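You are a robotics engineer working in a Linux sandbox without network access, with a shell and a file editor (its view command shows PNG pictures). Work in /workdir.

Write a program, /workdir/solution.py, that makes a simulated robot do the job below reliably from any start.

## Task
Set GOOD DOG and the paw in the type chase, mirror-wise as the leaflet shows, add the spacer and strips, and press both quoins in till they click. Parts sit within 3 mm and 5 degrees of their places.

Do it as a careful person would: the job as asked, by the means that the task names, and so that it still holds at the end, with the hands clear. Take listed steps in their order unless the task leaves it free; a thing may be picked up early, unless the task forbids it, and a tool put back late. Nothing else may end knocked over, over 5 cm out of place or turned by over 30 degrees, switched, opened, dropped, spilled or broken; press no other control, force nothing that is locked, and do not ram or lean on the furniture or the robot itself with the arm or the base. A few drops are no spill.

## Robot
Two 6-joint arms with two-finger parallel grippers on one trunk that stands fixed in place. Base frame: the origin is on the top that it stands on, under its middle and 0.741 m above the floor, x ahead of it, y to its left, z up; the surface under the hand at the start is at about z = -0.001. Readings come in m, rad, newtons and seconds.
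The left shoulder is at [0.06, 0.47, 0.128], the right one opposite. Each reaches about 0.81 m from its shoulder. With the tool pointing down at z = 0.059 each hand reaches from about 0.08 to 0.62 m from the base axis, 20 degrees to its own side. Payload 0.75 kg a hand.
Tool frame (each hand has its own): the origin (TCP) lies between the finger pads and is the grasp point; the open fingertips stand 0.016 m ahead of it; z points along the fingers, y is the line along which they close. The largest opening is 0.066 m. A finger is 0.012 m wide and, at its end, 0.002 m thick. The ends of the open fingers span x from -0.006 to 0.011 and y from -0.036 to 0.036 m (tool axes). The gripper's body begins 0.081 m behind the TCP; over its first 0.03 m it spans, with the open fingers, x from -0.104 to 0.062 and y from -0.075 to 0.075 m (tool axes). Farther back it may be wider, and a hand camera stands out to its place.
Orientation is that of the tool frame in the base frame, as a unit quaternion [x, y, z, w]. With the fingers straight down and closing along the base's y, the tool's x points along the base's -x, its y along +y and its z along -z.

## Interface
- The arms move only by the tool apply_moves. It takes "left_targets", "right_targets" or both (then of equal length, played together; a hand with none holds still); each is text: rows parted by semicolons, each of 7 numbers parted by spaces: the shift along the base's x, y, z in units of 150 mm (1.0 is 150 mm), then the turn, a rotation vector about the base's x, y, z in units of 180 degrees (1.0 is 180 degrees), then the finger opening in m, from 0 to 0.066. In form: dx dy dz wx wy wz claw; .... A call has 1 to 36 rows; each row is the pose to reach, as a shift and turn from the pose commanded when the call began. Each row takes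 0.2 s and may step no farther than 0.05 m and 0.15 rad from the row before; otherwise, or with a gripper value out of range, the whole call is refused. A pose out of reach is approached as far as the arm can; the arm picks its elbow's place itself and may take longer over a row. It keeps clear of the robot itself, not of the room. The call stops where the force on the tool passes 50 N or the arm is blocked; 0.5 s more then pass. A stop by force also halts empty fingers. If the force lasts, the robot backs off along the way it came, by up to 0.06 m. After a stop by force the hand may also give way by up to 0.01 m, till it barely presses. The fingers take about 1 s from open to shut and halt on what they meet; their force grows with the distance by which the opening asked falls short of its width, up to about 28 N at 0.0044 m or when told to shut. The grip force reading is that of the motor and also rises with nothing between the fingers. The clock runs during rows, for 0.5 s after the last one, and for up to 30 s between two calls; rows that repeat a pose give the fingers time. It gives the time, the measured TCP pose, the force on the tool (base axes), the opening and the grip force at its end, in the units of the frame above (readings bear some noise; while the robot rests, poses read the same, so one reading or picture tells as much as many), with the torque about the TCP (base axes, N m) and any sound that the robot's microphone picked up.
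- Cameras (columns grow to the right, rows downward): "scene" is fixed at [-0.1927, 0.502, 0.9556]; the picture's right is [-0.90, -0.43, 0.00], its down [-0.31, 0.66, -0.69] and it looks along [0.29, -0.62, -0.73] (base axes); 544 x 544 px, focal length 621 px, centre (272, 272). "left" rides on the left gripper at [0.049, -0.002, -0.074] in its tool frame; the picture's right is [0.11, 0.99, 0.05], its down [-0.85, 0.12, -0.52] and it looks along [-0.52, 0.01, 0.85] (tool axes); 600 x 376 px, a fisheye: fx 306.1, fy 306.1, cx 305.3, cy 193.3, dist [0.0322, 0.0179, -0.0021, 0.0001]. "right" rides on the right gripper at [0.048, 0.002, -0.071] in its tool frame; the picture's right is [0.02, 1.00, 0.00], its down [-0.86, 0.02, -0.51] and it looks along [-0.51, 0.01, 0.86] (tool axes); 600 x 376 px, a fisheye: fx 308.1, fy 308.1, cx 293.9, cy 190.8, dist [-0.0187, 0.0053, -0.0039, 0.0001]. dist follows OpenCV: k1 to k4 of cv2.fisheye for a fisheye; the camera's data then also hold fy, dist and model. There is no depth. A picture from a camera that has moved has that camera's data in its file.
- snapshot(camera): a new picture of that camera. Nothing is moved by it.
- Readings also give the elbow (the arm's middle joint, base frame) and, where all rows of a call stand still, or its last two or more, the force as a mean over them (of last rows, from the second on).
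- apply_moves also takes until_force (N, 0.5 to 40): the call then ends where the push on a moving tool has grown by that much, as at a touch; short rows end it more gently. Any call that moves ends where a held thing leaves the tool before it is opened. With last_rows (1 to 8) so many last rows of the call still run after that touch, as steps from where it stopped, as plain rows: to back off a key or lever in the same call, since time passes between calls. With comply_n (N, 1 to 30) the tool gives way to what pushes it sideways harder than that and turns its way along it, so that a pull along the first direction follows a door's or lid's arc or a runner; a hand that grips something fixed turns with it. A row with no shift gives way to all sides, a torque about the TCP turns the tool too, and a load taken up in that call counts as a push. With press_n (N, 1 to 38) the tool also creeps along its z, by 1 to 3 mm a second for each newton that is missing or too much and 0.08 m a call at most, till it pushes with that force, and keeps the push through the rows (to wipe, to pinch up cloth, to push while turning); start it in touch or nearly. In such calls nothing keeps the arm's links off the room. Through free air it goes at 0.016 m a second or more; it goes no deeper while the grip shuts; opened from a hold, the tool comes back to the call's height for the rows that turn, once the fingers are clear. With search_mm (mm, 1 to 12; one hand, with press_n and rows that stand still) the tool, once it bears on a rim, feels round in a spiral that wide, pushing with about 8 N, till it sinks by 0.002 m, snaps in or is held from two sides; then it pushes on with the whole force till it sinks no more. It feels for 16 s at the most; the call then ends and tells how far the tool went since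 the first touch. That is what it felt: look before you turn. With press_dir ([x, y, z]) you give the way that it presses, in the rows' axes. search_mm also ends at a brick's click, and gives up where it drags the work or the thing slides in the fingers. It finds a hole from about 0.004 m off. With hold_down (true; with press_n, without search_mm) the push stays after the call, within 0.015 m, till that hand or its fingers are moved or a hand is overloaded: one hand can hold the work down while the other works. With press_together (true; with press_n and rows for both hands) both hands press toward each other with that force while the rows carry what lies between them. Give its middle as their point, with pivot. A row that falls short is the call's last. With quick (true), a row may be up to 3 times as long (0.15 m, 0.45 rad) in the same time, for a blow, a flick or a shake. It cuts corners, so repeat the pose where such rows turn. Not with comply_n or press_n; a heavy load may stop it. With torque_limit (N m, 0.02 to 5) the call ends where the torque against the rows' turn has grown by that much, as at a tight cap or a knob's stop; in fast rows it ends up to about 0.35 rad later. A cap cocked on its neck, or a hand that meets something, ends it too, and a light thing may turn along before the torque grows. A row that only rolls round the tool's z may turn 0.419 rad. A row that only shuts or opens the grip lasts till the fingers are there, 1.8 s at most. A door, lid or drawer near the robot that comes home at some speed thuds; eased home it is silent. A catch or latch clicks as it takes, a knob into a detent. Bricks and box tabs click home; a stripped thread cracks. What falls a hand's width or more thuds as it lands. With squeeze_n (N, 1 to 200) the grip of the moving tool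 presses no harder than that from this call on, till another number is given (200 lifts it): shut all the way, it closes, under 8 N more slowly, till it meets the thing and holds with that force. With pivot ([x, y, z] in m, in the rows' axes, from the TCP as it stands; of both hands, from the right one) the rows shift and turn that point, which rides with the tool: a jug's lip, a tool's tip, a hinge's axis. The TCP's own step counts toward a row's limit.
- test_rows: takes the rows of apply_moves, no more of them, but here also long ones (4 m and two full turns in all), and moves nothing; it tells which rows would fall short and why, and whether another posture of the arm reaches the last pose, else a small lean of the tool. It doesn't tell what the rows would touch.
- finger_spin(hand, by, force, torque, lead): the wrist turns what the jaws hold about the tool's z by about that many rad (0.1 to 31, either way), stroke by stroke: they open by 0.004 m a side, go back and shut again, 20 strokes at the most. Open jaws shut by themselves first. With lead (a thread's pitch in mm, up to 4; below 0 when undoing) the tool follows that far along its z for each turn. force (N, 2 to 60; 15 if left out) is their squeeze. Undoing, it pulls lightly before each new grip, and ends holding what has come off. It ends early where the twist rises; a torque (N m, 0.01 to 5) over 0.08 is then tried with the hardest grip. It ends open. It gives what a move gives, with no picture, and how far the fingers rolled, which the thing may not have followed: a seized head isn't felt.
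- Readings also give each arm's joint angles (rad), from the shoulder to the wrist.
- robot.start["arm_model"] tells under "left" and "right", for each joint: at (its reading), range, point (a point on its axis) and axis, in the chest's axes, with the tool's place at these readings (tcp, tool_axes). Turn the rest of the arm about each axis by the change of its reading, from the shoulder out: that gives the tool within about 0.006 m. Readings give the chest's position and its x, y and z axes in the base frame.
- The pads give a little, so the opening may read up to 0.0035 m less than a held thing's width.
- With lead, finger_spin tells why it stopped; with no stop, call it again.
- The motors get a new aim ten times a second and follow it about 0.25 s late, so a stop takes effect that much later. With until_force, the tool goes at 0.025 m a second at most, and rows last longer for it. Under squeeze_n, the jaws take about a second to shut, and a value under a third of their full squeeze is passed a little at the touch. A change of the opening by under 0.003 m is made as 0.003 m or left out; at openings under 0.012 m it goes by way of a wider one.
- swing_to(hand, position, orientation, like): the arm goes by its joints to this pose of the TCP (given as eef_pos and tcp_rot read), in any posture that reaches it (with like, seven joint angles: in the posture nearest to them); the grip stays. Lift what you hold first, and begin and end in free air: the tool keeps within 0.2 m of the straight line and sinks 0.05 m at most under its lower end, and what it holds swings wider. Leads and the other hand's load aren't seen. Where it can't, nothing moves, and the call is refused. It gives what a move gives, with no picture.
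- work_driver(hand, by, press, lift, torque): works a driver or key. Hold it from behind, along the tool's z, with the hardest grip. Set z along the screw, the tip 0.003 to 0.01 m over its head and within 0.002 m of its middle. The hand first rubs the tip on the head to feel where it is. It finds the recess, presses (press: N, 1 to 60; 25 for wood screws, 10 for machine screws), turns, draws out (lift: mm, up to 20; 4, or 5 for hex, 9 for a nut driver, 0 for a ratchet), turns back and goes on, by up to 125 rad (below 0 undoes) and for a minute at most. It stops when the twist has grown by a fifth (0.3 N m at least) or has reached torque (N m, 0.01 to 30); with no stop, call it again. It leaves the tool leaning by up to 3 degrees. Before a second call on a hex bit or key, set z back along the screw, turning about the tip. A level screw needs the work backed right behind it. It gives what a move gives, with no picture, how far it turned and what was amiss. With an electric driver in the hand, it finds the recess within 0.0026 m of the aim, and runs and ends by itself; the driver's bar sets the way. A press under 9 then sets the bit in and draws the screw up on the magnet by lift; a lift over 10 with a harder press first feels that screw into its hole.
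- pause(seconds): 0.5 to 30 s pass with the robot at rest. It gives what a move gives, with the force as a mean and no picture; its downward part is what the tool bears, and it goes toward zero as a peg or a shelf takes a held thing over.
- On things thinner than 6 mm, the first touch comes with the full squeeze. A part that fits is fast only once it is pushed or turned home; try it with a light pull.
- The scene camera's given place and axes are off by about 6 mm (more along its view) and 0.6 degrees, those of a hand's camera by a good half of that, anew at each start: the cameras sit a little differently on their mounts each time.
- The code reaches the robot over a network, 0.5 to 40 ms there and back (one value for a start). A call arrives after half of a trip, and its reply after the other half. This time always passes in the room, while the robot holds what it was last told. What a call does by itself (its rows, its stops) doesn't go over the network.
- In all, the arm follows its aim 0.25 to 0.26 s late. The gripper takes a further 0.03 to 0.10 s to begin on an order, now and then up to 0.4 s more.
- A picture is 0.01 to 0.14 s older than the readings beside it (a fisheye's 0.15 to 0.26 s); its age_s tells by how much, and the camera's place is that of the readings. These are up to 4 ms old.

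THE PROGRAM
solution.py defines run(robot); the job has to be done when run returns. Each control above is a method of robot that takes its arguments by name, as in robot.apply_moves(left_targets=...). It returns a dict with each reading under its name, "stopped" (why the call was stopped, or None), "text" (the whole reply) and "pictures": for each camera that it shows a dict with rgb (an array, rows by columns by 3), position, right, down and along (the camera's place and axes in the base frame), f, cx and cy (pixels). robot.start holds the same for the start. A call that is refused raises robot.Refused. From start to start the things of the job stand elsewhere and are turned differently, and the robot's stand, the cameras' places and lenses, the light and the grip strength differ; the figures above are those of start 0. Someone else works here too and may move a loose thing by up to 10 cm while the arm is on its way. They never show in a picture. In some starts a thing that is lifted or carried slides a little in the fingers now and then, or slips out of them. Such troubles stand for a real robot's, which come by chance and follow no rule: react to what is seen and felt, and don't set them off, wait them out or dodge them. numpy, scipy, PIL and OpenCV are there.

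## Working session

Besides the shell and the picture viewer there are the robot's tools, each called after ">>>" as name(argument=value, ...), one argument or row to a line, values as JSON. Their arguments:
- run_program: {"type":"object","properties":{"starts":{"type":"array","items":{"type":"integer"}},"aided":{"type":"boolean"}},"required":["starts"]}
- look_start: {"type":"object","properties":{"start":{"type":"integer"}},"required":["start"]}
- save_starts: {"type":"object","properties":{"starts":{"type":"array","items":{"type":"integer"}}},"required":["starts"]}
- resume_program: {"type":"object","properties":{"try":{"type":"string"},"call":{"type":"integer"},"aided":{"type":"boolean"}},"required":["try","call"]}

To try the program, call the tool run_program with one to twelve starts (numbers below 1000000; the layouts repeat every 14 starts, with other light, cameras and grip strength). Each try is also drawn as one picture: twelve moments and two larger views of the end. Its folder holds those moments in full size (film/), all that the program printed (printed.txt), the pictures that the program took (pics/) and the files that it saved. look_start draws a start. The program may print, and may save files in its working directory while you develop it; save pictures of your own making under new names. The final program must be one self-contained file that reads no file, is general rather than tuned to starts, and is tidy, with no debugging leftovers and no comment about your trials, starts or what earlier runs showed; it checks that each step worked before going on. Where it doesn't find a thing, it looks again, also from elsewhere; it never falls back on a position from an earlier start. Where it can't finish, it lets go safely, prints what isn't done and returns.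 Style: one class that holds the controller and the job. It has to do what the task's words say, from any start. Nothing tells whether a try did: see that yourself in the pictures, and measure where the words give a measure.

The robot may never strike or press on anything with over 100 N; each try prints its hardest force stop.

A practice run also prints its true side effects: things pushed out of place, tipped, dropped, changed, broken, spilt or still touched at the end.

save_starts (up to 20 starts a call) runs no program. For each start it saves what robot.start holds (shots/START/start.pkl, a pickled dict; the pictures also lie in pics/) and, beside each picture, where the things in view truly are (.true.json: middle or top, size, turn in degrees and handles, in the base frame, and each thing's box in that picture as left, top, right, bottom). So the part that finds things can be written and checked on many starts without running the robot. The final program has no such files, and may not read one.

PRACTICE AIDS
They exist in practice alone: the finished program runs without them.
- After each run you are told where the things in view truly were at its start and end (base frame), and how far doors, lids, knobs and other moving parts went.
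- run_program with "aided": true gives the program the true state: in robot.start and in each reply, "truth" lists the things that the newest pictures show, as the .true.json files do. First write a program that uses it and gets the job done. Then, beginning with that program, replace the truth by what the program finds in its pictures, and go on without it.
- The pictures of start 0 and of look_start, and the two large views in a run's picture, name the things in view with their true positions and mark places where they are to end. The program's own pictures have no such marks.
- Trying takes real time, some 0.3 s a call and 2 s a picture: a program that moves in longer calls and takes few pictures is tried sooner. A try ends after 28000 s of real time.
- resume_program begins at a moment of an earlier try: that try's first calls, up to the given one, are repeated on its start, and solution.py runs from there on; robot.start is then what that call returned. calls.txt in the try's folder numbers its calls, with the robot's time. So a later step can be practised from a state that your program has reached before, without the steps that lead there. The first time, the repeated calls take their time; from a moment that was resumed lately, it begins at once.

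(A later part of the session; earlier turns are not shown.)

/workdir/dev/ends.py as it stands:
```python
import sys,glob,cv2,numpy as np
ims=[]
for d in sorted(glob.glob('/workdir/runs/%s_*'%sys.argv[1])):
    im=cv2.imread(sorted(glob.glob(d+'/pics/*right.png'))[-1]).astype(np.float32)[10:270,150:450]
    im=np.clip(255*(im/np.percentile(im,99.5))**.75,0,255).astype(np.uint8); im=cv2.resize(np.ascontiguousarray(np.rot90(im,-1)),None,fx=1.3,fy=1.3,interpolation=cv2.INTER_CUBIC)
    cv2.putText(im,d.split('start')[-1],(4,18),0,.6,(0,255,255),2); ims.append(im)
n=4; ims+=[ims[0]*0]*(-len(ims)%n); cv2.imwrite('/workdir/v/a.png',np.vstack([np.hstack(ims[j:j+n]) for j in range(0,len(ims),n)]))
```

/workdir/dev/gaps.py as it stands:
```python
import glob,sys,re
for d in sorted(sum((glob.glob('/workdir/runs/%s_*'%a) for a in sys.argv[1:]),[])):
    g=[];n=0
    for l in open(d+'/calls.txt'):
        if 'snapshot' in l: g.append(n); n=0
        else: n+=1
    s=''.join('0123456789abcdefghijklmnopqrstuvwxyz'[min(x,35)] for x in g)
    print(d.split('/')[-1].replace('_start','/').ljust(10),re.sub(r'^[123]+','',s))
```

View /workdir/v/a.png

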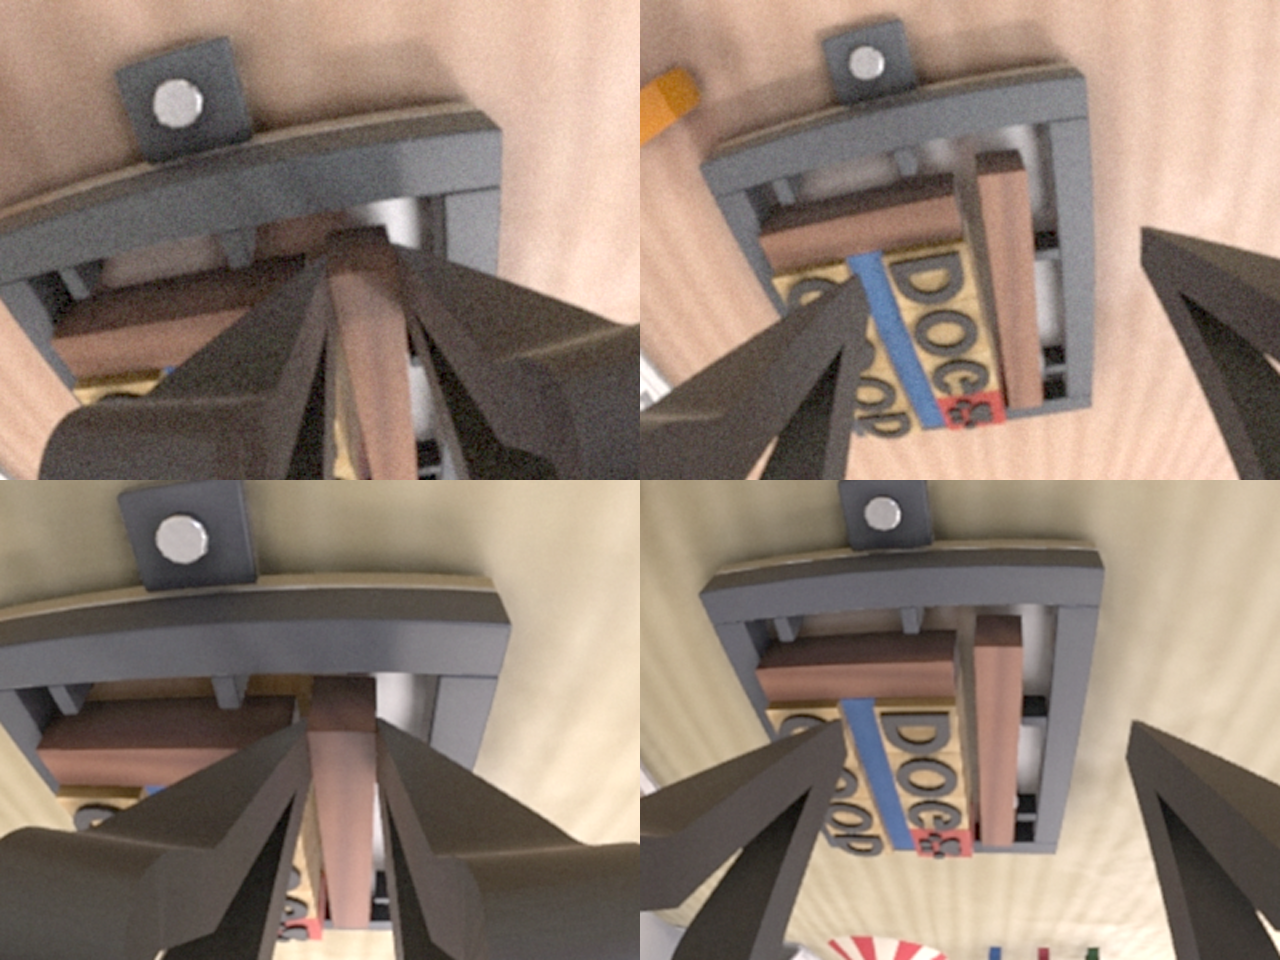

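```bash
cd /workdir && cmp dev/solution_040.py solution.py && echo restored && python3 -m py_compile solution.py && grep -n -i -E "open\(|pickle|truth|imwrite|debug|trial|TODO|start [0-9]|run 0|sleep" solution.py; grep -n "print(" solution.py; grep -c "^class " solution.py; python3 -c "print([s%14 for s in (560000,574001,612345,655321,700707,733333,777003,812812,866543,901234)])"
```

```text
restored
1512:                print(f"Stopped: {trouble}.")
1515:            print("Not done: no part is set.")
1517:            print(f"Not done, as not seen in place: {', '.join(undone)}.")
1519:            print("The forme is set and both quoins have clicked.")
1
[0, 1, 13, 9, 7, 13, 3, 0, 13, 12]
```

>>> run_program(
  starts=[560000,574001,612345,655321,700707,733333,777003,812812,866543,901234],
)

```text
start 560000: the program ran to its end; ended at 901 s after 468 calls; force stops 0; side effects: none; picture: runs/057_start560000/film.png
truly, at the start (base frame, m): letter d block middle [0.051, -0.312, 0.011], turned -123.0 degrees; letter o block middle [0.186, -0.051, 0.011], turned 4.0 degrees; letter o block middle [0.133, -0.235, 0.011], turned 125.0 degrees; letter g block middle [0.165, 0.053, 0.011], turned -81.0 degrees; paw type block middle [0.085, -0.152, 0.011], turned 91.0 degrees; letter g block middle [0.233, 0.0, 0.011], turned -164.0 degrees; letter o block middle [0.109, -0.053, 0.011], turned -102.0 degrees; letter d block middle [0.232, -0.398, 0.011], turned -2.0 degrees; blue line spacer middle [0.334, 0.039, 0.008], turned -100.0 degrees; short wooden strip middle [0.196, -0.267, 0.008], turned -66.0 degrees; long wooden strip middle [0.39, 0.029, 0.008], turned -82.0 degrees; short quoin middle [0.391, -0.221, 0.011], turned -68.0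 degrees; long quoin middle [0.31, -0.426, 0.011], turned -102.0 degrees; carousel pole middle [0.243, 0.55, 0.061], turned -93.0 degrees; carousel deck middle [0.322, 0.398, 0.093], turned -93.0 degrees; leaflet middle [0.595, 0.383, 0.132], turned -93.0 degrees
truly, at the end (base frame, m): letter d block middle [0.287, -0.165, 0.018], turned -93.0 degrees; letter o block middle [0.329, -0.113, 0.018], turned -93.0 degrees; letter o block middle [0.328, -0.14, 0.018], turned 87.0 degrees; letter g block middle [0.29, -0.114, 0.018], turned -93.0 degrees; paw type block middle [0.291, -0.088, 0.018], turned -93.0 degrees; letter g block middle [0.327, -0.166, 0.018], turned -93.0 degrees; letter o block middle [0.289, -0.14, 0.018], turned -93.0 degrees; letter d block middle [0.331, -0.089, 0.018], turned -93.0 degrees; blue line spacer middle [0.309, -0.127, 0.014], turned -93.0 degrees; short wooden strip middle [0.306, -0.185, 0.014], turned -3.0 degrees; long wooden strip middle [0.268, -0.132, 0.014], turned -93.0 degrees; short quoin middle [0.305, -0.2, 0.017], turned -92.0 degrees; long quoin middle [0.253, -0.127, 0.017], turned -93.0 degrees; carousel pole middle [0.243, 0.55, 0.061], turned -93.0 degrees; carousel deck middle [0.322, 0.398, 0.093], turned -93.0 degrees; carousel ceiling middle [0.431, 0.577, 0.015], turned -93.0 degrees
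The forme is set and both quoins have clicked.

start 574001: the program ran to its end; ended at 818 s after 428 calls; force stops 0; side effects: none; picture: runs/057_start574001/film.png
truly, at the start (base frame, m): letter d block middle [0.206, -0.358, 0.008], turned -94.0 degrees; letter o block middle [0.183, -0.137, 0.008], turned -20.0 degrees; letter o block middle [0.197, -0.227, 0.008], turned 80.0 degrees; letter g block middle [0.145, 0.076, 0.008], turned -116.0 degrees; paw type block middle [0.147, -0.252, 0.008], turned 102.0 degrees; letter g block middle [0.261, 0.034, 0.008], turned -145.0 degrees; letter o block middle [0.139, -0.079, 0.008], turned -104.0 degrees; letter d block middle [0.393, -0.335, 0.008], turned -7.0 degrees; blue line spacer middle [0.344, 0.059, 0.005], turned -112.0 degrees; short wooden strip middle [0.331, -0.332, 0.005], turned -68.0 degrees; long wooden strip middle [0.423, 0.024, 0.005], turned -108.0 degrees; short quoin middle [0.407, -0.293, 0.007], turned -101.0 degrees; long quoin middle [0.407, -0.419, 0.007], turned -91.0 degrees; carousel pole middle [0.246, 0.54, 0.059], turned -91.0 degrees; carousel pole middle [0.247, 0.577, 0.059], turned -91.0 degrees; carousel deck middle [0.33, 0.391, 0.091], turned -91.0 degrees
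truly, at the end (base frame, m): letter d block middle [0.318, -0.172, 0.014], turned -91.0 degrees; letter o block middle [0.356, -0.121, 0.014], turned -91.0 degrees; letter o block middle [0.356, -0.147, 0.014], turned 89.0 degrees; letter g block middle [0.318, -0.123, 0.014], turned -91.0 degrees; paw type block middle [0.319, -0.098, 0.014], turned -91.0 degrees; letter g block middle [0.356, -0.172, 0.014], turned -91.0 degrees; letter o block middle [0.318, -0.148, 0.014], turned -91.0 degrees; letter d block middle [0.357, -0.097, 0.014], turned -91.0 degrees; blue line spacer middle [0.337, -0.134, 0.011], turned -91.0 degrees; short wooden strip middle [0.336, -0.19, 0.011], turned -1.0 degrees; long wooden strip middle [0.298, -0.141, 0.011], turned -91.0 degrees; short quoin middle [0.336, -0.205, 0.013], turned -91.0 degrees; long quoin middle [0.283, -0.136, 0.013], turned -91.0 degrees; carousel pole middle [0.246, 0.54, 0.059], turned -91.0 degrees; carousel pole middle [0.247, 0.577, 0.059], turned -91.0 degrees; carousel deck middle [0.33, 0.391, 0.091], turned -91.0 degrees
The forme is set and both quoins have clicked.

start 612345: the program ran to its end; ended at 864 s after 448 calls; force stops 0; side effects: none; picture: runs/057_start612345/film.png
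truly, at the start (base frame, m): letter d block middle [0.195, -0.327, 0.005], turned -92.0 degrees; letter o block middle [0.164, -0.089, 0.005], turned 13.0 degrees; letter o block middle [0.162, -0.239, 0.005], turned 123.0 degrees; letter g block middle [0.216, 0.077, 0.005], turned -84.0 degrees; paw type block middle [0.227, -0.245, 0.005], turned 64.0 degrees; letter g block middle [0.198, 0.03, 0.005], turned 170.0 degrees; letter o block middle [0.188, -0.037, 0.005], turned -100.0 degrees; letter d block middle [0.276, -0.389, 0.005], turned 23.0 degrees; blue line spacer middle [0.359, 0.041, 0.002], turned -75.0 degrees; short wooden strip middle [0.424, -0.336, 0.002], turned -72.0 degrees; long wooden strip middle [0.414, -0.074, 0.002], turned -103.0 degrees; short quoin middle [0.395, -0.241, 0.004], turned -81.0 degrees; long quoin middle [0.379, -0.414, 0.004], turned -60.0 degrees; carousel pole middle [0.242, 0.54, 0.055], turned -90.0 degrees; carousel deck middle [0.328, 0.391, 0.087], turned -90.0 degrees; carousel ceiling middle [0.429, 0.576, 0.008], turned -90.0 degrees
truly, at the end (base frame, m): letter d block middle [0.36, -0.093, 0.011], turned -90.0 degrees; letter o block middle [0.32, -0.147, 0.011], turned -90.0 degrees; letter o block middle [0.36, -0.146, 0.011], turned 90.0 degrees; letter g block middle [0.32, -0.121, 0.011], turned -90.0 degrees; paw type block middle [0.32, -0.095, 0.011], turned -90.0 degrees; letter g block middle [0.36, -0.172, 0.011], turned -90.0 degrees; letter o block middle [0.36, -0.118, 0.011], turned -90.0 degrees; letter d block middle [0.32, -0.173, 0.011], turned -90.0 degrees; blue line spacer middle [0.34, -0.133, 0.008], turned -90.0 degrees; short wooden strip middle [0.34, -0.192, 0.008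], turned 0.0 degrees; long wooden strip middle [0.299, -0.14, 0.008], turned 90.0 degrees; short quoin middle [0.339, -0.208, 0.011], turned -90.0 degrees; long quoin middle [0.283, -0.136, 0.011], turned -90.0 degrees; carousel pole middle [0.242, 0.54, 0.055], turned -90.0 degrees; carousel deck middle [0.328, 0.391, 0.087], turned -90.0 degrees; carousel ceiling middle [0.429, 0.576, 0.008], turned -90.0 degrees
The forme is set and both quoins have clicked.

start 655321: the program ran to its end; ended at 884 s after 460 calls; force stops 0; side effects: none; picture: runs/057_start655321/film.png
truly, at the start (base frame, m): letter d block middle [0.211, -0.271, 0.012], turned -97.0 degrees; letter o block middle [0.272, 0.005, 0.012], turned 37.0 degrees; letter o block middle [0.2, -0.186, 0.012], turned 60.0 degrees; letter g block middle [0.147, 0.019, 0.012], turned -87.0 degrees; paw type block middle [0.136, -0.21, 0.012], turned 124.0 degrees; letter g block middle [0.267, 0.077, 0.012], turned -169.0 degrees; letter o block middle [0.212, 0.013, 0.012], turned -62.0 degrees; letter d block middle [0.277, -0.283, 0.012], turned 28.0 degrees; blue line spacer middle [0.341, 0.062, 0.009], turned -74.0 degrees; short wooden strip middle [0.352, -0.282, 0.009], turned -117.0 degrees; long wooden strip middle [0.406, 0.084, 0.009], turned -85.0 degrees; short quoin middle [0.414, -0.281, 0.012], turned -119.0 degrees; long quoin middle [0.426, -0.349, 0.012], turned -49.0 degrees; leaflet middle [0.59, 0.422, 0.131], turned -88.0 degrees; carousel deck middle [0.317, 0.414, 0.091], turned -88.0 degrees; carousel pole middle [0.225, 0.561, 0.06], turned -88.0 degrees
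truly, at the end (base frame, m): letter d block middle [0.328, -0.15, 0.019], turned -88.0 degrees; letter o block middle [0.367, -0.094, 0.019], turned 92.0 degrees; letter o block middle [0.368, -0.121, 0.019], turned 92.0 degrees; letter g block middle [0.327, -0.098, 0.019], turned -88.0 degrees; paw type block middle [0.326, -0.071, 0.019], turned -88.0 degrees; letter g block middle [0.369, -0.148, 0.019], turned -88.0 degrees; letter o block middle [0.328, -0.125, 0.019], turned -88.0 degrees; letter d block middle [0.367, -0.068, 0.019], turned -88.0 degrees; blue line spacer middle [0.348, -0.109, 0.015], turned -88.0 degrees; short wooden strip middle [0.349, -0.169, 0.015], turned -179.0 degrees; long wooden strip middle [0.306, -0.118, 0.015], turned -88.0 degrees; short quoin middle [0.349, -0.185, 0.018], turned -89.0 degrees; long quoin middle [0.29, -0.114, 0.018], turned -88.0 degrees; leaflet middle [0.59, 0.422, 0.131], turned -88.0 degrees; carousel deck middle [0.317, 0.414, 0.091], turned -88.0 degrees; carousel pole middle [0.225, 0.561, 0.06], turned -88.0 degrees
The forme is set and both quoins have clicked.

start 700707: the program ran to its end; ended at 855 s after 446 calls; force stops 0; side effects: none; picture: runs/057_start700707/film.png
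truly, at the start (base frame, m): letter d block middle [0.04, -0.311, 0.001], turned -61.0 degrees; letter o block middle [0.19, -0.138, 0.001], turned 10.0 degrees; letter o block middle [0.192, -0.263, 0.001], turned 49.0 degrees; letter g block middle [0.116, -0.061, 0.001], turned -125.0 degrees; paw type block middle [0.165, -0.314, 0.001], turned 127.0 degrees; letter g block middle [0.276, 0.082, 0.001], turned -175.0 degrees; letter o block middle [0.168, -0.055, 0.001], turned -71.0 degrees; letter d block middle [0.356, -0.337, 0.001], turned 34.0 degrees; blue line spacer middle [0.333, -0.006, -0.002], turned -102.0 degrees; short wooden strip middle [0.317, -0.328, -0.002], turned -102.0 degrees; long wooden strip middle [0.396, -0.051, -0.002], turned -124.0 degrees; short quoin middle [0.383, -0.264, 0.001], turned -97.0 degrees; long quoin middle [0.311, -0.429, 0.001], turned -120.0 degrees; carousel pole middle [0.286, 0.517, 0.052], turned -97.0 degrees; carousel pole middle [0.29, 0.553, 0.052], turned -97.0 degrees; carousel pole middle [0.249, 0.521, 0.052], turned -97.0 degrees
truly, at the end (base frame, m): letter d block middle [0.282, -0.198, 0.007], turned -97.0 degrees; letter o block middle [0.323, -0.154, 0.007], turned -97.0 degrees; letter o block middle [0.32, -0.178, 0.007], turned 83.0 degrees; letter g block middle [0.317, -0.201, 0.007], turned -97.0 degrees; paw type block middle [0.29, -0.13, 0.007], turned -97.0 degrees; letter g block middle [0.288, -0.153, 0.007], turned -97.0 degrees; letter o block middle [0.285, -0.176, 0.007], turned -97.0 degrees; letter d block middle [0.326, -0.132, 0.007], turned -97.0 degrees; blue line spacer middle [0.304, -0.165, 0.004], turned -97.0 degrees; short wooden strip middle [0.298,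 -0.217, 0.004], turned -7.0 degrees; long wooden strip middle [0.267, -0.167, 0.004], turned -97.0 degrees; short quoin middle [0.296, -0.231, 0.006], turned -97.0 degrees; long quoin middle [0.254, -0.162, 0.006], turned -97.0 degrees; carousel pole middle [0.286, 0.517, 0.052], turned -97.0 degrees; carousel pole middle [0.29, 0.553, 0.052], turned -97.0 degrees; carousel pole middle [0.249, 0.521, 0.052], turned -97.0 degrees
The forme is set and both quoins have clicked.

start 733333: the program ran to its end; ended at 868 s after 455 calls; force stops 0; side effects: none; picture: runs/057_start733333/film.png
truly, at the start (base frame, m): letter d block middle [0.195, -0.327, 0.005], turned -92.0 degrees; letter o block middle [0.164, -0.089, 0.005], turned 13.0 degrees; letter o block middle [0.162, -0.239, 0.005], turned 123.0 degrees; letter g block middle [0.216, 0.077, 0.005], turned -84.0 degrees; paw type block middle [0.227, -0.245, 0.005], turned 64.0 degrees; letter g block middle [0.198, 0.03, 0.005], turned 170.0 degrees; letter o block middle [0.188, -0.037, 0.005], turned -100.0 degrees; letter d block middle [0.276, -0.389, 0.005], turned 23.0 degrees; blue line spacer middle [0.359, 0.041, 0.002], turned -75.0 degrees; short wooden strip middle [0.424, -0.336, 0.002], turned -72.0 degrees; long wooden strip middle [0.414, -0.074, 0.002], turned -103.0 degrees; short quoin middle [0.395, -0.241, 0.004], turned -81.0 degrees; long quoin middle [0.379, -0.414, 0.004], turned -60.0 degrees; red card dog middle [0.252, 0.167, 0.007], turned -86.0 degrees; blue card dog middle [0.3, 0.17, 0.007], turned 87.0 degrees; green card dog middle [0.204, 0.167, 0.007], turned -86.0 degrees
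truly, at the end (base frame, m): letter d block middle [0.36, -0.093, 0.011], turned -90.0 degrees; letter o block middle [0.36, -0.118, 0.011], turned -90.0 degrees; letter o block middle [0.32, -0.147, 0.011], turned 90.0 degrees; letter g block middle [0.32, -0.121, 0.011], turned -90.0 degrees; paw type block middle [0.32, -0.095, 0.011], turned -90.0 degrees; letter g block middle [0.36, -0.172, 0.011], turned -90.0 degrees; letter o block middle [0.36, -0.146, 0.011], turned -90.0 degrees; letter d block middle [0.32, -0.173, 0.011], turned -90.0 degrees; blue line spacer middle [0.34, -0.133, 0.008], turned -90.0 degrees; short wooden strip middle [0.34, -0.192, 0.008], turned 0.0 degrees; long wooden strip middle [0.299, -0.14, 0.008], turned 90.0 degrees; short quoin middle [0.339, -0.208, 0.011], turned -90.0 degrees; long quoin middle [0.283, -0.136, 0.011], turned -90.0 degrees; carousel deck middle [0.328, 0.391, 0.087], turned -90.0 degrees; carousel flag middle [0.216, 0.467, 0.013], turned 0.0 degrees; column foot middle [0.198, 0.397, -0.002], turned -90.0 degrees
The forme is set and both quoins have clicked.

start 777003: the program ran to its end; ended at 909 s after 463 calls; force stops 0; side effects: none; picture: runs/057_start777003/film.png
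truly, at the start (base frame, m): letter d block middle [0.27, -0.43, 0.01], turned -105.0 degrees; letter o block middle [0.327, -0.018, 0.01], turned 9.0 degrees; letter o block middle [0.365, -0.314, 0.01], turned 78.0 degrees; letter g block middle [0.215, -0.018, 0.01], turned -114.0 degrees; paw type block middle [0.179, -0.279, 0.01], turned 105.0 degrees; letter g block middle [0.247, -0.086, 0.01], turned -172.0 degrees; letter o block middle [0.251, -0.162, 0.01], turned -84.0 degrees; letter d block middle [0.313, -0.391, 0.01], turned 3.0 degrees; blue line spacer middle [0.375, 0.034, 0.006], turned -90.0 degrees; short wooden strip middle [0.462, -0.329, 0.006], turned -64.0 degrees; long wooden strip middle [0.446, -0.001, 0.006], turned -100.0 degrees; short quoin middle [0.454, -0.269, 0.009], turned -92.0 degrees; long quoin middle [0.393, -0.418, 0.009], turned -99.0 degrees; carousel pole middle [0.255, 0.523, 0.061], turned -87.0 degrees; carousel pole middle [0.253, 0.561, 0.061], turned -87.0 degrees; carousel deck middle [0.347, 0.38, 0.093], turned -87.0 degrees
truly, at the end (base frame, m): letter d block middle [0.369, -0.185, 0.016], turned -87.0 degrees; letter o block middle [0.408, -0.155, 0.016], turned -87.0 degrees; letter o block middle [0.368, -0.159, 0.016], turned 93.0 degrees; letter g block middle [0.366, -0.132, 0.016], turned -87.0 degrees; paw type block middle [0.365, -0.105, 0.016], turned -87.0 degrees; letter g block middle [0.41, -0.182, 0.016], turned -87.0 degrees; letter o block middle [0.407, -0.127, 0.016], turned -87.0 degrees; letter d block middle [0.406, -0.101, 0.016], turned -87.0 degrees; blue line spacer middle [0.387, -0.143, 0.013], turned -87.0 degrees; short wooden strip middle [0.39, -0.203, 0.013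], turned 3.0 degrees; long wooden strip middle [0.346, -0.152, 0.013], turned -87.0 degrees; short quoin middle [0.39, -0.22, 0.016], turned -87.0 degrees; long quoin middle [0.329, -0.149, 0.016], turned -87.0 degrees; carousel pole middle [0.255, 0.523, 0.061], turned -87.0 degrees; carousel pole middle [0.253, 0.561, 0.061], turned -87.0 degrees; carousel deck middle [0.347, 0.38, 0.093], turned -87.0 degrees
The forme is set and both quoins have clicked.

start 812812: the program ran to its end; ended at 921 s after 475 calls; force stops 0; side effects: none; picture: runs/057_start812812/film.png
truly, at the start (base frame, m): letter d block middle [0.051, -0.312, 0.011], turned -123.0 degrees; letter o block middle [0.186, -0.051, 0.011], turned 4.0 degrees; letter o block middle [0.133, -0.235, 0.011], turned 125.0 degrees; letter g block middle [0.165, 0.053, 0.011], turned -81.0 degrees; paw type block middle [0.085, -0.152, 0.011], turned 91.0 degrees; letter g block middle [0.233, 0.0, 0.011], turned -164.0 degrees; letter o block middle [0.109, -0.053, 0.011], turned -102.0 degrees; letter d block middle [0.232, -0.398, 0.011], turned -2.0 degrees; blue line spacer middle [0.334, 0.039, 0.008], turned -100.0 degrees; short wooden strip middle [0.196, -0.267, 0.008], turned -66.0 degrees; long wooden strip middle [0.39, 0.029, 0.008], turned -82.0 degrees; short quoin middle [0.391, -0.221, 0.011], turned -68.0 degrees; long quoin middle [0.31, -0.426, 0.011], turned -102.0 degrees; carousel deck middle [0.322, 0.398, 0.093], turned -93.0 degrees; carousel pole middle [0.243, 0.55, 0.061], turned -93.0 degrees; carousel ceiling middle [0.431, 0.577, 0.015], turned -93.0 degrees
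truly, at the end (base frame, m): letter d block middle [0.287, -0.165, 0.018], turned -93.0 degrees; letter o block middle [0.329, -0.113, 0.018], turned -93.0 degrees; letter o block middle [0.328, -0.14, 0.018], turned 87.0 degrees; letter g block middle [0.29, -0.114, 0.018], turned -93.0 degrees; paw type block middle [0.291, -0.088, 0.018], turned -93.0 degrees; letter g block middle [0.327, -0.166, 0.018], turned -93.0 degrees; letter o block middle [0.289, -0.14, 0.018], turned -93.0 degrees; letter d block middle [0.331, -0.089, 0.018], turned -93.0 degrees; blue line spacer middle [0.309, -0.127, 0.014], turned -93.0 degrees; short wooden strip middle [0.306, -0.185, 0.014], turned -3.0 degrees; long wooden strip middle [0.268, -0.132, 0.014], turned -93.0 degrees; short quoin middle [0.305, -0.2, 0.017], turned -93.0 degrees; long quoin middle [0.253, -0.127, 0.017], turned -93.0 degrees; carousel deck middle [0.322, 0.398, 0.093], turned -93.0 degrees; carousel pole middle [0.243, 0.55, 0.061], turned -93.0 degrees; carousel ceiling middle [0.431, 0.577, 0.015], turned -93.0 degrees
The forme is set and both quoins have clicked.

start 866543: the program ran to its end; ended at 911 s after 475 calls; force stops 0; side effects: none; picture: runs/057_start866543/film.png
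truly, at the start (base frame, m): letter d block middle [0.195, -0.327, 0.005], turned -92.0 degrees; letter o block middle [0.164, -0.089, 0.005], turned 13.0 degrees; letter o block middle [0.162, -0.238, 0.005], turned 123.0 degrees; letter g block middle [0.216, 0.077, 0.005], turned -84.0 degrees; paw type block middle [0.227, -0.245, 0.005], turned 64.0 degrees; letter g block middle [0.198, 0.03, 0.005], turned 170.0 degrees; letter o block middle [0.188, -0.037, 0.005], turned -100.0 degrees; letter d block middle [0.276, -0.389, 0.005], turned 23.0 degrees; blue line spacer middle [0.359, 0.042, 0.002], turned -75.0 degrees; short wooden strip middle [0.424, -0.336, 0.002], turned -72.0 degrees; long wooden strip middle [0.414, -0.074, 0.002], turned -103.0 degrees; short quoin middle [0.395, -0.241, 0.004], turned -81.0 degrees; long quoin middle [0.379, -0.414, 0.004], turned -60.0 degrees; carousel deck middle [0.328, 0.392, 0.087], turned -90.0 degrees; carousel ceiling middle [0.429, 0.576, 0.008], turned -90.0 degrees; carousel pole middle [0.242, 0.54, 0.055], turned -90.0 degrees
truly, at the end (base frame, m): letter d block middle [0.36, -0.093, 0.011], turned -90.0 degrees; letter o block middle [0.36, -0.118, 0.011], turned -90.0 degrees; letter o block middle [0.32, -0.147, 0.011], turned 90.0 degrees; letter g block middle [0.32, -0.121, 0.011], turned -90.0 degrees; paw type block middle [0.32, -0.095, 0.011], turned -90.0 degrees; letter g block middle [0.36, -0.172, 0.011], turned -90.0 degrees; letter o block middle [0.36, -0.145, 0.011], turned -90.0 degrees; letter d block middle [0.32, -0.173, 0.011], turned -90.0 degrees; blue line spacer middle [0.34, -0.133, 0.008], turned -90.0 degrees; short wooden strip middle [0.34, -0.192, 0.008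], turned 0.0 degrees; long wooden strip middle [0.299, -0.14, 0.008], turned 90.0 degrees; short quoin middle [0.339, -0.208, 0.011], turned -90.0 degrees; long quoin middle [0.283, -0.136, 0.011], turned -90.0 degrees; carousel deck middle [0.328, 0.392, 0.087], turned -90.0 degrees; carousel ceiling middle [0.429, 0.576, 0.008], turned -90.0 degrees; carousel pole middle [0.242, 0.54, 0.055], turned -90.0 degrees
The forme is set and both quoins have clicked.

start 901234: the program ran to its end; ended at 849 s after 448 calls; force stops 0; side effects: none; picture: runs/057_start901234/film.png
truly, at the start (base frame, m): letter d block middle [0.083, -0.274, 0.01], turned -104.0 degrees; letter o block middle [0.27, -0.026, 0.01], turned -34.0 degrees; letter o block middle [0.148, -0.174, 0.01], turned 78.0 degrees; letter g block middle [0.079, -0.064, 0.01], turned -116.0 degrees; paw type block middle [0.28, -0.341, 0.01], turned 86.0 degrees; letter g block middle [0.239, 0.077, 0.01], turned 166.0 degrees; letter o block middle [0.172, -0.021, 0.01], turned -73.0 degrees; letter d block middle [0.236, -0.268, 0.01], turned -8.0 degrees; blue line spacer middle [0.357, 0.003, 0.007], turned -108.0 degrees; short wooden strip middle [0.338, -0.315, 0.007], turned -112.0 degrees; long wooden strip middle [0.416, 0.034, 0.007], turned -89.0 degrees; short quoin middle [0.388, -0.345, 0.01], turned -70.0 degrees; long quoin middle [0.361, -0.452, 0.01], turned -123.0 degrees; carousel pole middle [0.282, 0.528, 0.058], turned -95.0 degrees; carousel pole middle [0.285, 0.563, 0.058], turned -95.0 degrees; carousel pole middle [0.247, 0.531, 0.058], turned -95.0 degrees
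truly, at the end (base frame, m): letter d block middle [0.306, -0.19, 0.017], turned -95.0 degrees; letter o block middle [0.35, -0.139, 0.017], turned -95.0 degrees; letter o block middle [0.348, -0.166, 0.017], turned 85.0 degrees; letter g block middle [0.31, -0.139, 0.017], turned -95.0 degrees; paw type block middle [0.313, -0.113, 0.017], turned -95.0 degrees; letter g block middle [0.346, -0.192, 0.017], turned -95.0 degrees; letter o block middle [0.308, -0.165, 0.017], turned -95.0 degrees; letter d block middle [0.353, -0.114, 0.017], turned -95.0 degrees; blue line spacer middle [0.329, -0.152, 0.013], turned -95.0 degrees; short wooden strip middle [0.325, -0.211, 0.013], turned 175.0 degrees; long wooden strip middle [0.288, -0.156, 0.013], turned -95.0 degrees; short quoin middle [0.323, -0.227, 0.016], turned -94.0 degrees; long quoin middle [0.273, -0.151, 0.016], turned -95.0 degrees; carousel pole middle [0.282, 0.528, 0.058], turned -95.0 degrees; carousel pole middle [0.285, 0.563, 0.058], turned -95.0 degrees; carousel pole middle [0.247, 0.531, 0.058], turned -95.0 degrees
The forme is set and both quoins have clicked.
```

```bash
cd /workdir && cmp dev/solution_040.py solution.py && echo final-in-place && cd dev && python3 ends.py 057 && python3 gaps.py 057
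```

```text
final-in-place
057/560000 553d1543b1543b1733c1843b1643c122663b1543b1563c1653c18933b154311c1543118
057/574001 563d1533b1533b1533b1733c1653c1833b1543b1533b1533b1533c15331161553116
057/612345 533b11543b1533b1533b1743c1633c1533b1111553c1633c1633b1643e155311c154311c
057/655321 673e1533c1533c1643b1643b1633c1843c1543b1553c1633c1663c17431181543111111a
057/700707 763c1643b1533b1743c1533e1653b1963c1643b1733b1533b1a73c156311a173311c
057/733333 553c1653c1863c1833b1563b1763d1833b1533b1633d1653b1633e163311b1533117
057/777003 543h1843b1553d1533b1833e1663d1643b111543c1533b1663d1563c1543116154311228
057/812812 553cdb1533cc1543b1543b1543b1663c1633b1563b1663c1553b1633b15531161543116
057/866543 553b1563b1543b1543e18643c1663e1763b1843d1643e1543c1a63j15331171543119
057/901234 533b1533b1533c1533b111111633b1643e16553b1533b1543b1553b1643b15331161543118
```

View /workdir/v/a.png

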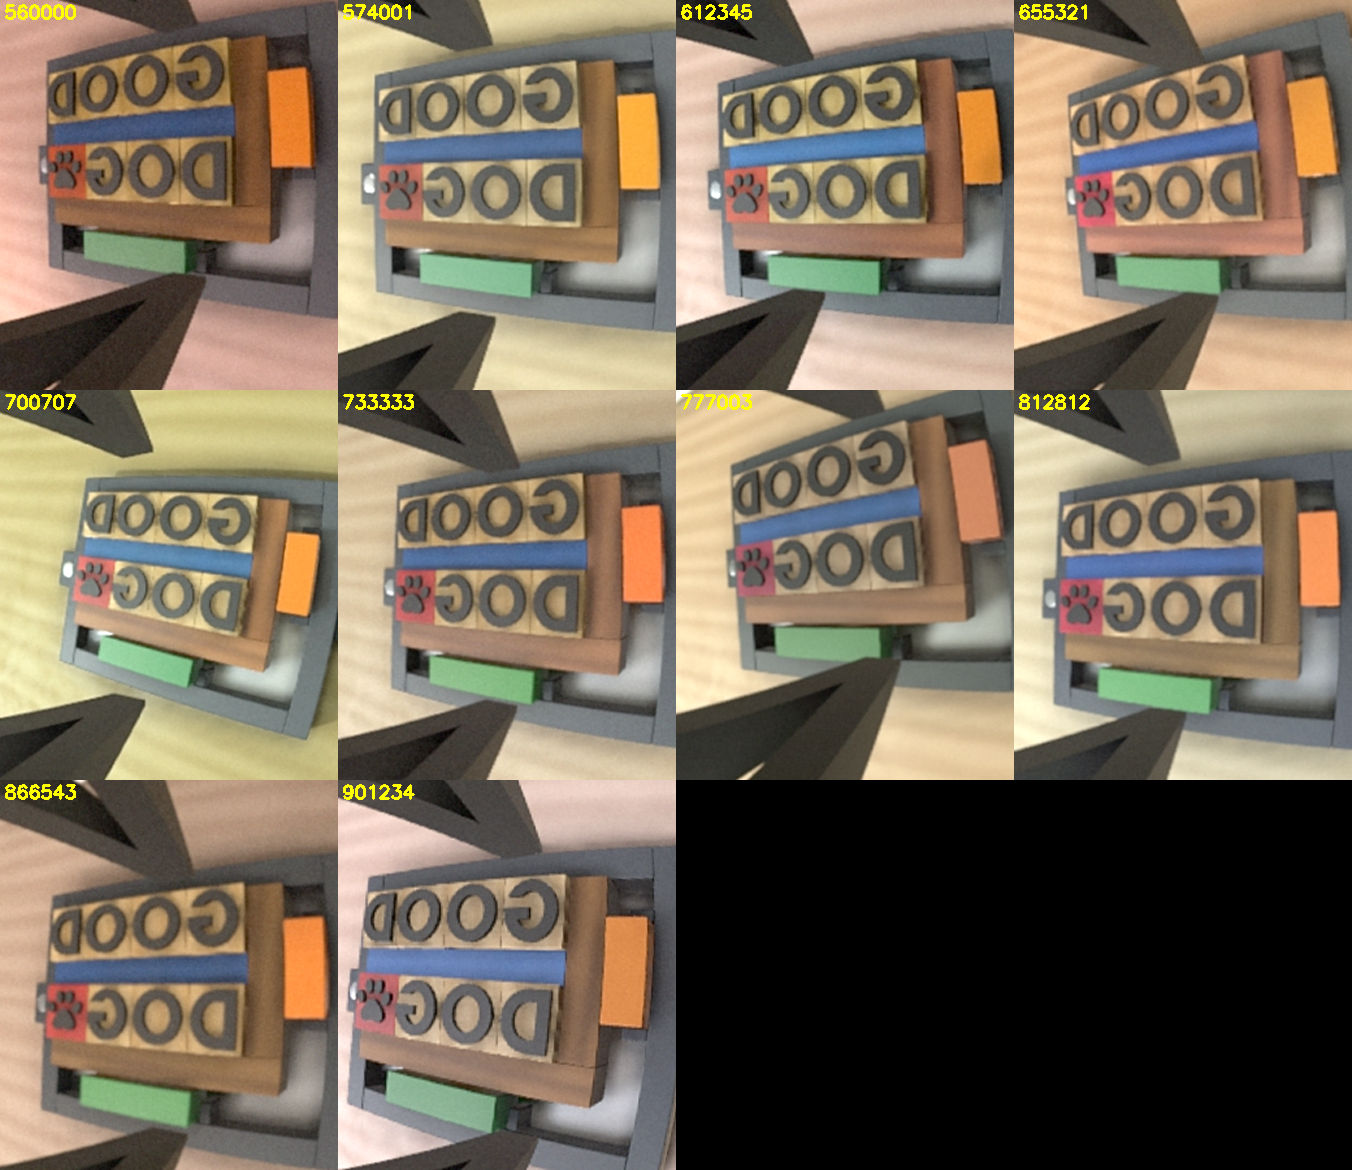

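```bash
cd /workdir/dev && python3 - <<'E'
import glob,cv2,numpy as np
cases=[('057_start560000','122663b'),('057_start560000','18933b'),('057_start612345','1111553'),('057_start655321','43111111a'),('057_start866543','18643c'),('057_start901234','111111633'),('057_start901234','16553b'),('057_start777003','111543'),('040_start280002','1b33b'),('040_start406011','3311111b'),('040_start420012','16553b'),('040_start434013','164133e')]
rows=[]
for name,pat in cases:
    d='/workdir/runs/'+name
    g=[];n=0
    for l in open(d+'/calls.txt'):
        if 'snapshot' in l: g.append(n); n=0
        else: n+=1
    s=''.join('0123456789abcdefghijklmnopqrstuvwxyz'[min(x,35)] for x in g)
    F=sorted(glob.glob(d+'/pics/*right.png')); F=F[len(F)-len(g):]
    i=s.rindex(pat); row=[]
    for f in F[i:i+len(pat)]:
        im=cv2.imread(f).astype(np.float32)[0:270,120:480]
        im=cv2.resize(np.clip(255*(im/np.percentile(im,99.5))**.75,0,255).astype(np.uint8),(168,124),interpolation=cv2.INTER_AREA)
        cv2.putText(im,name[-6:]+' '+f.split('/')[-1][:3],(2,12),0,.4,(255,0,0),1); row.append(im)
    rows.append(np.hstack(row+[row[0]*0]*(9-len(row))))
cv2.imwrite('/workdir/v/b.png',np.vstack(rows))
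E
```

```text
(no output)
```

View /workdir/v/b.png

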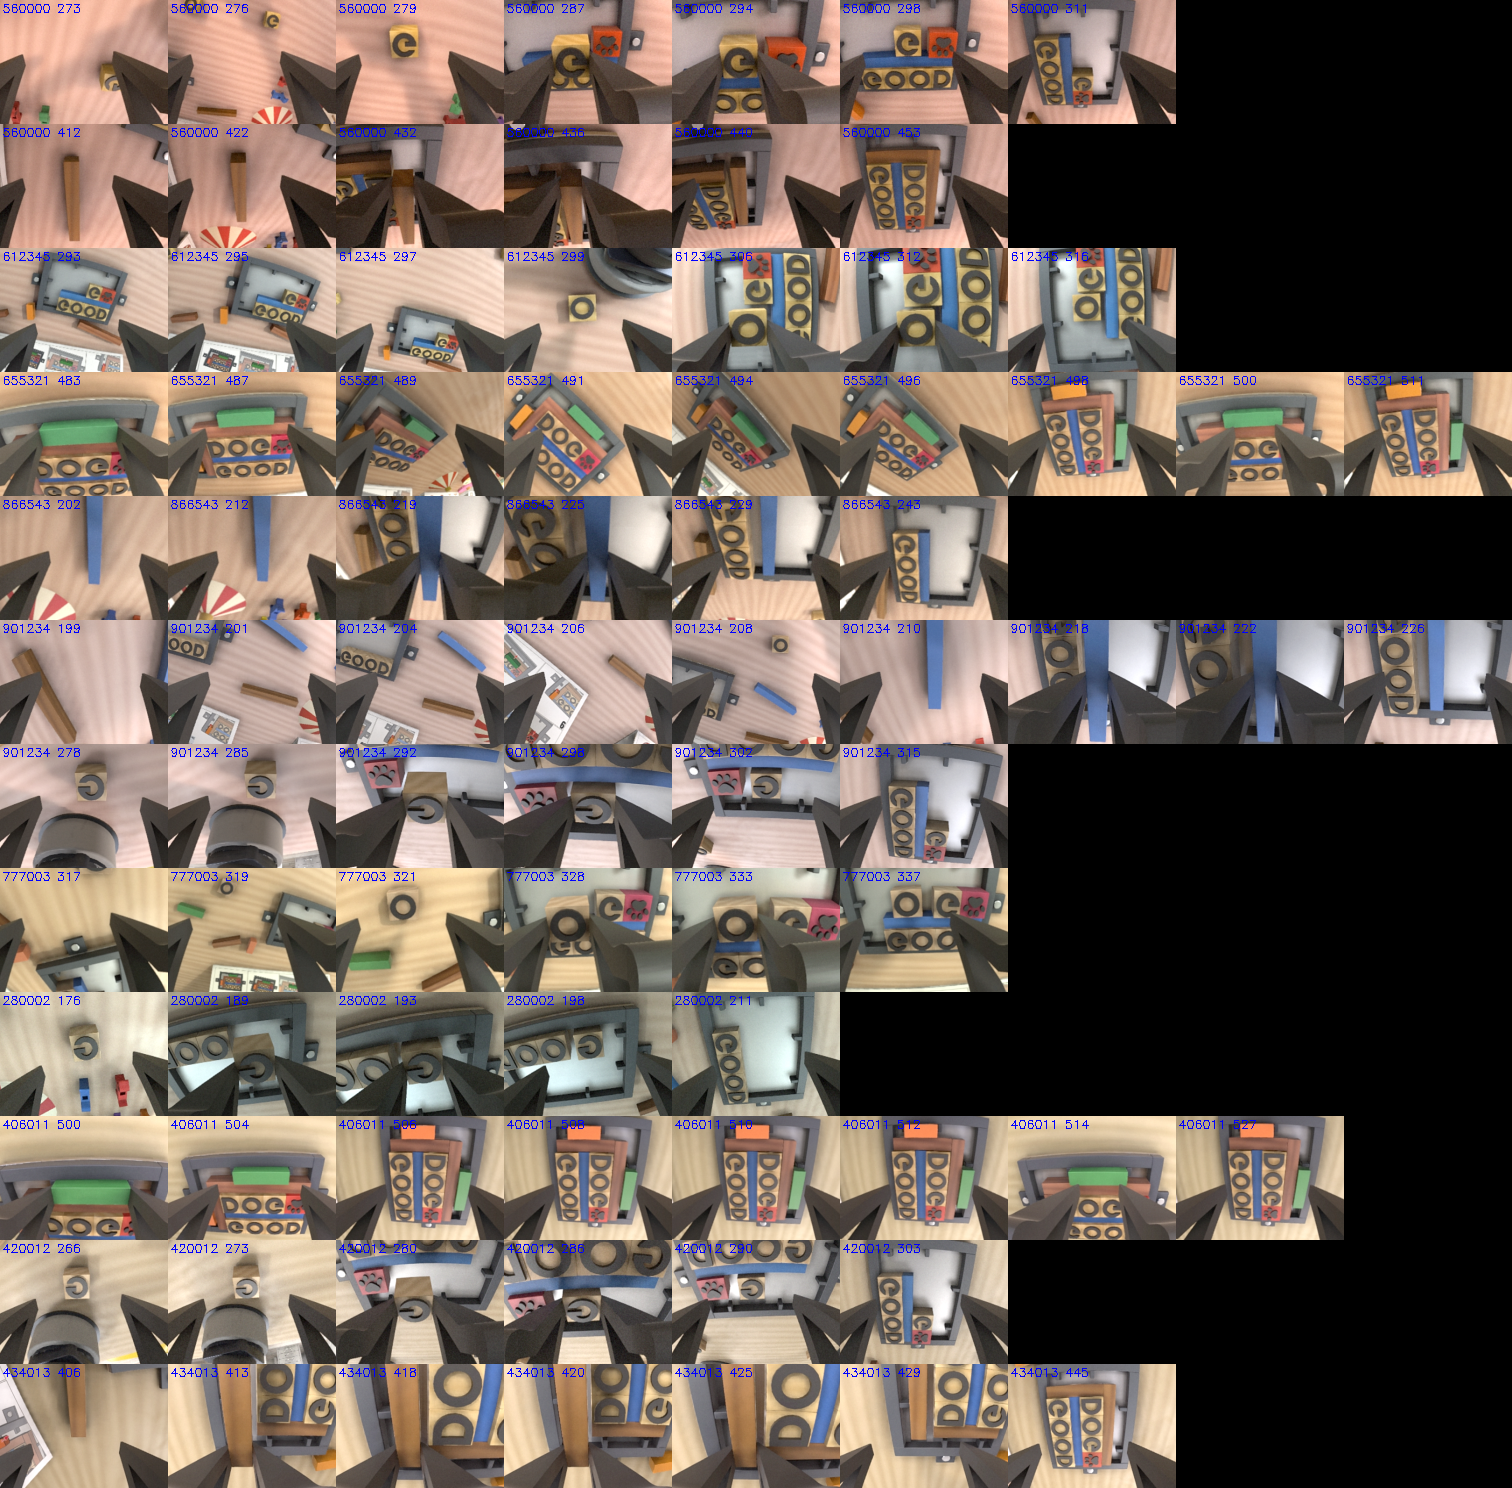

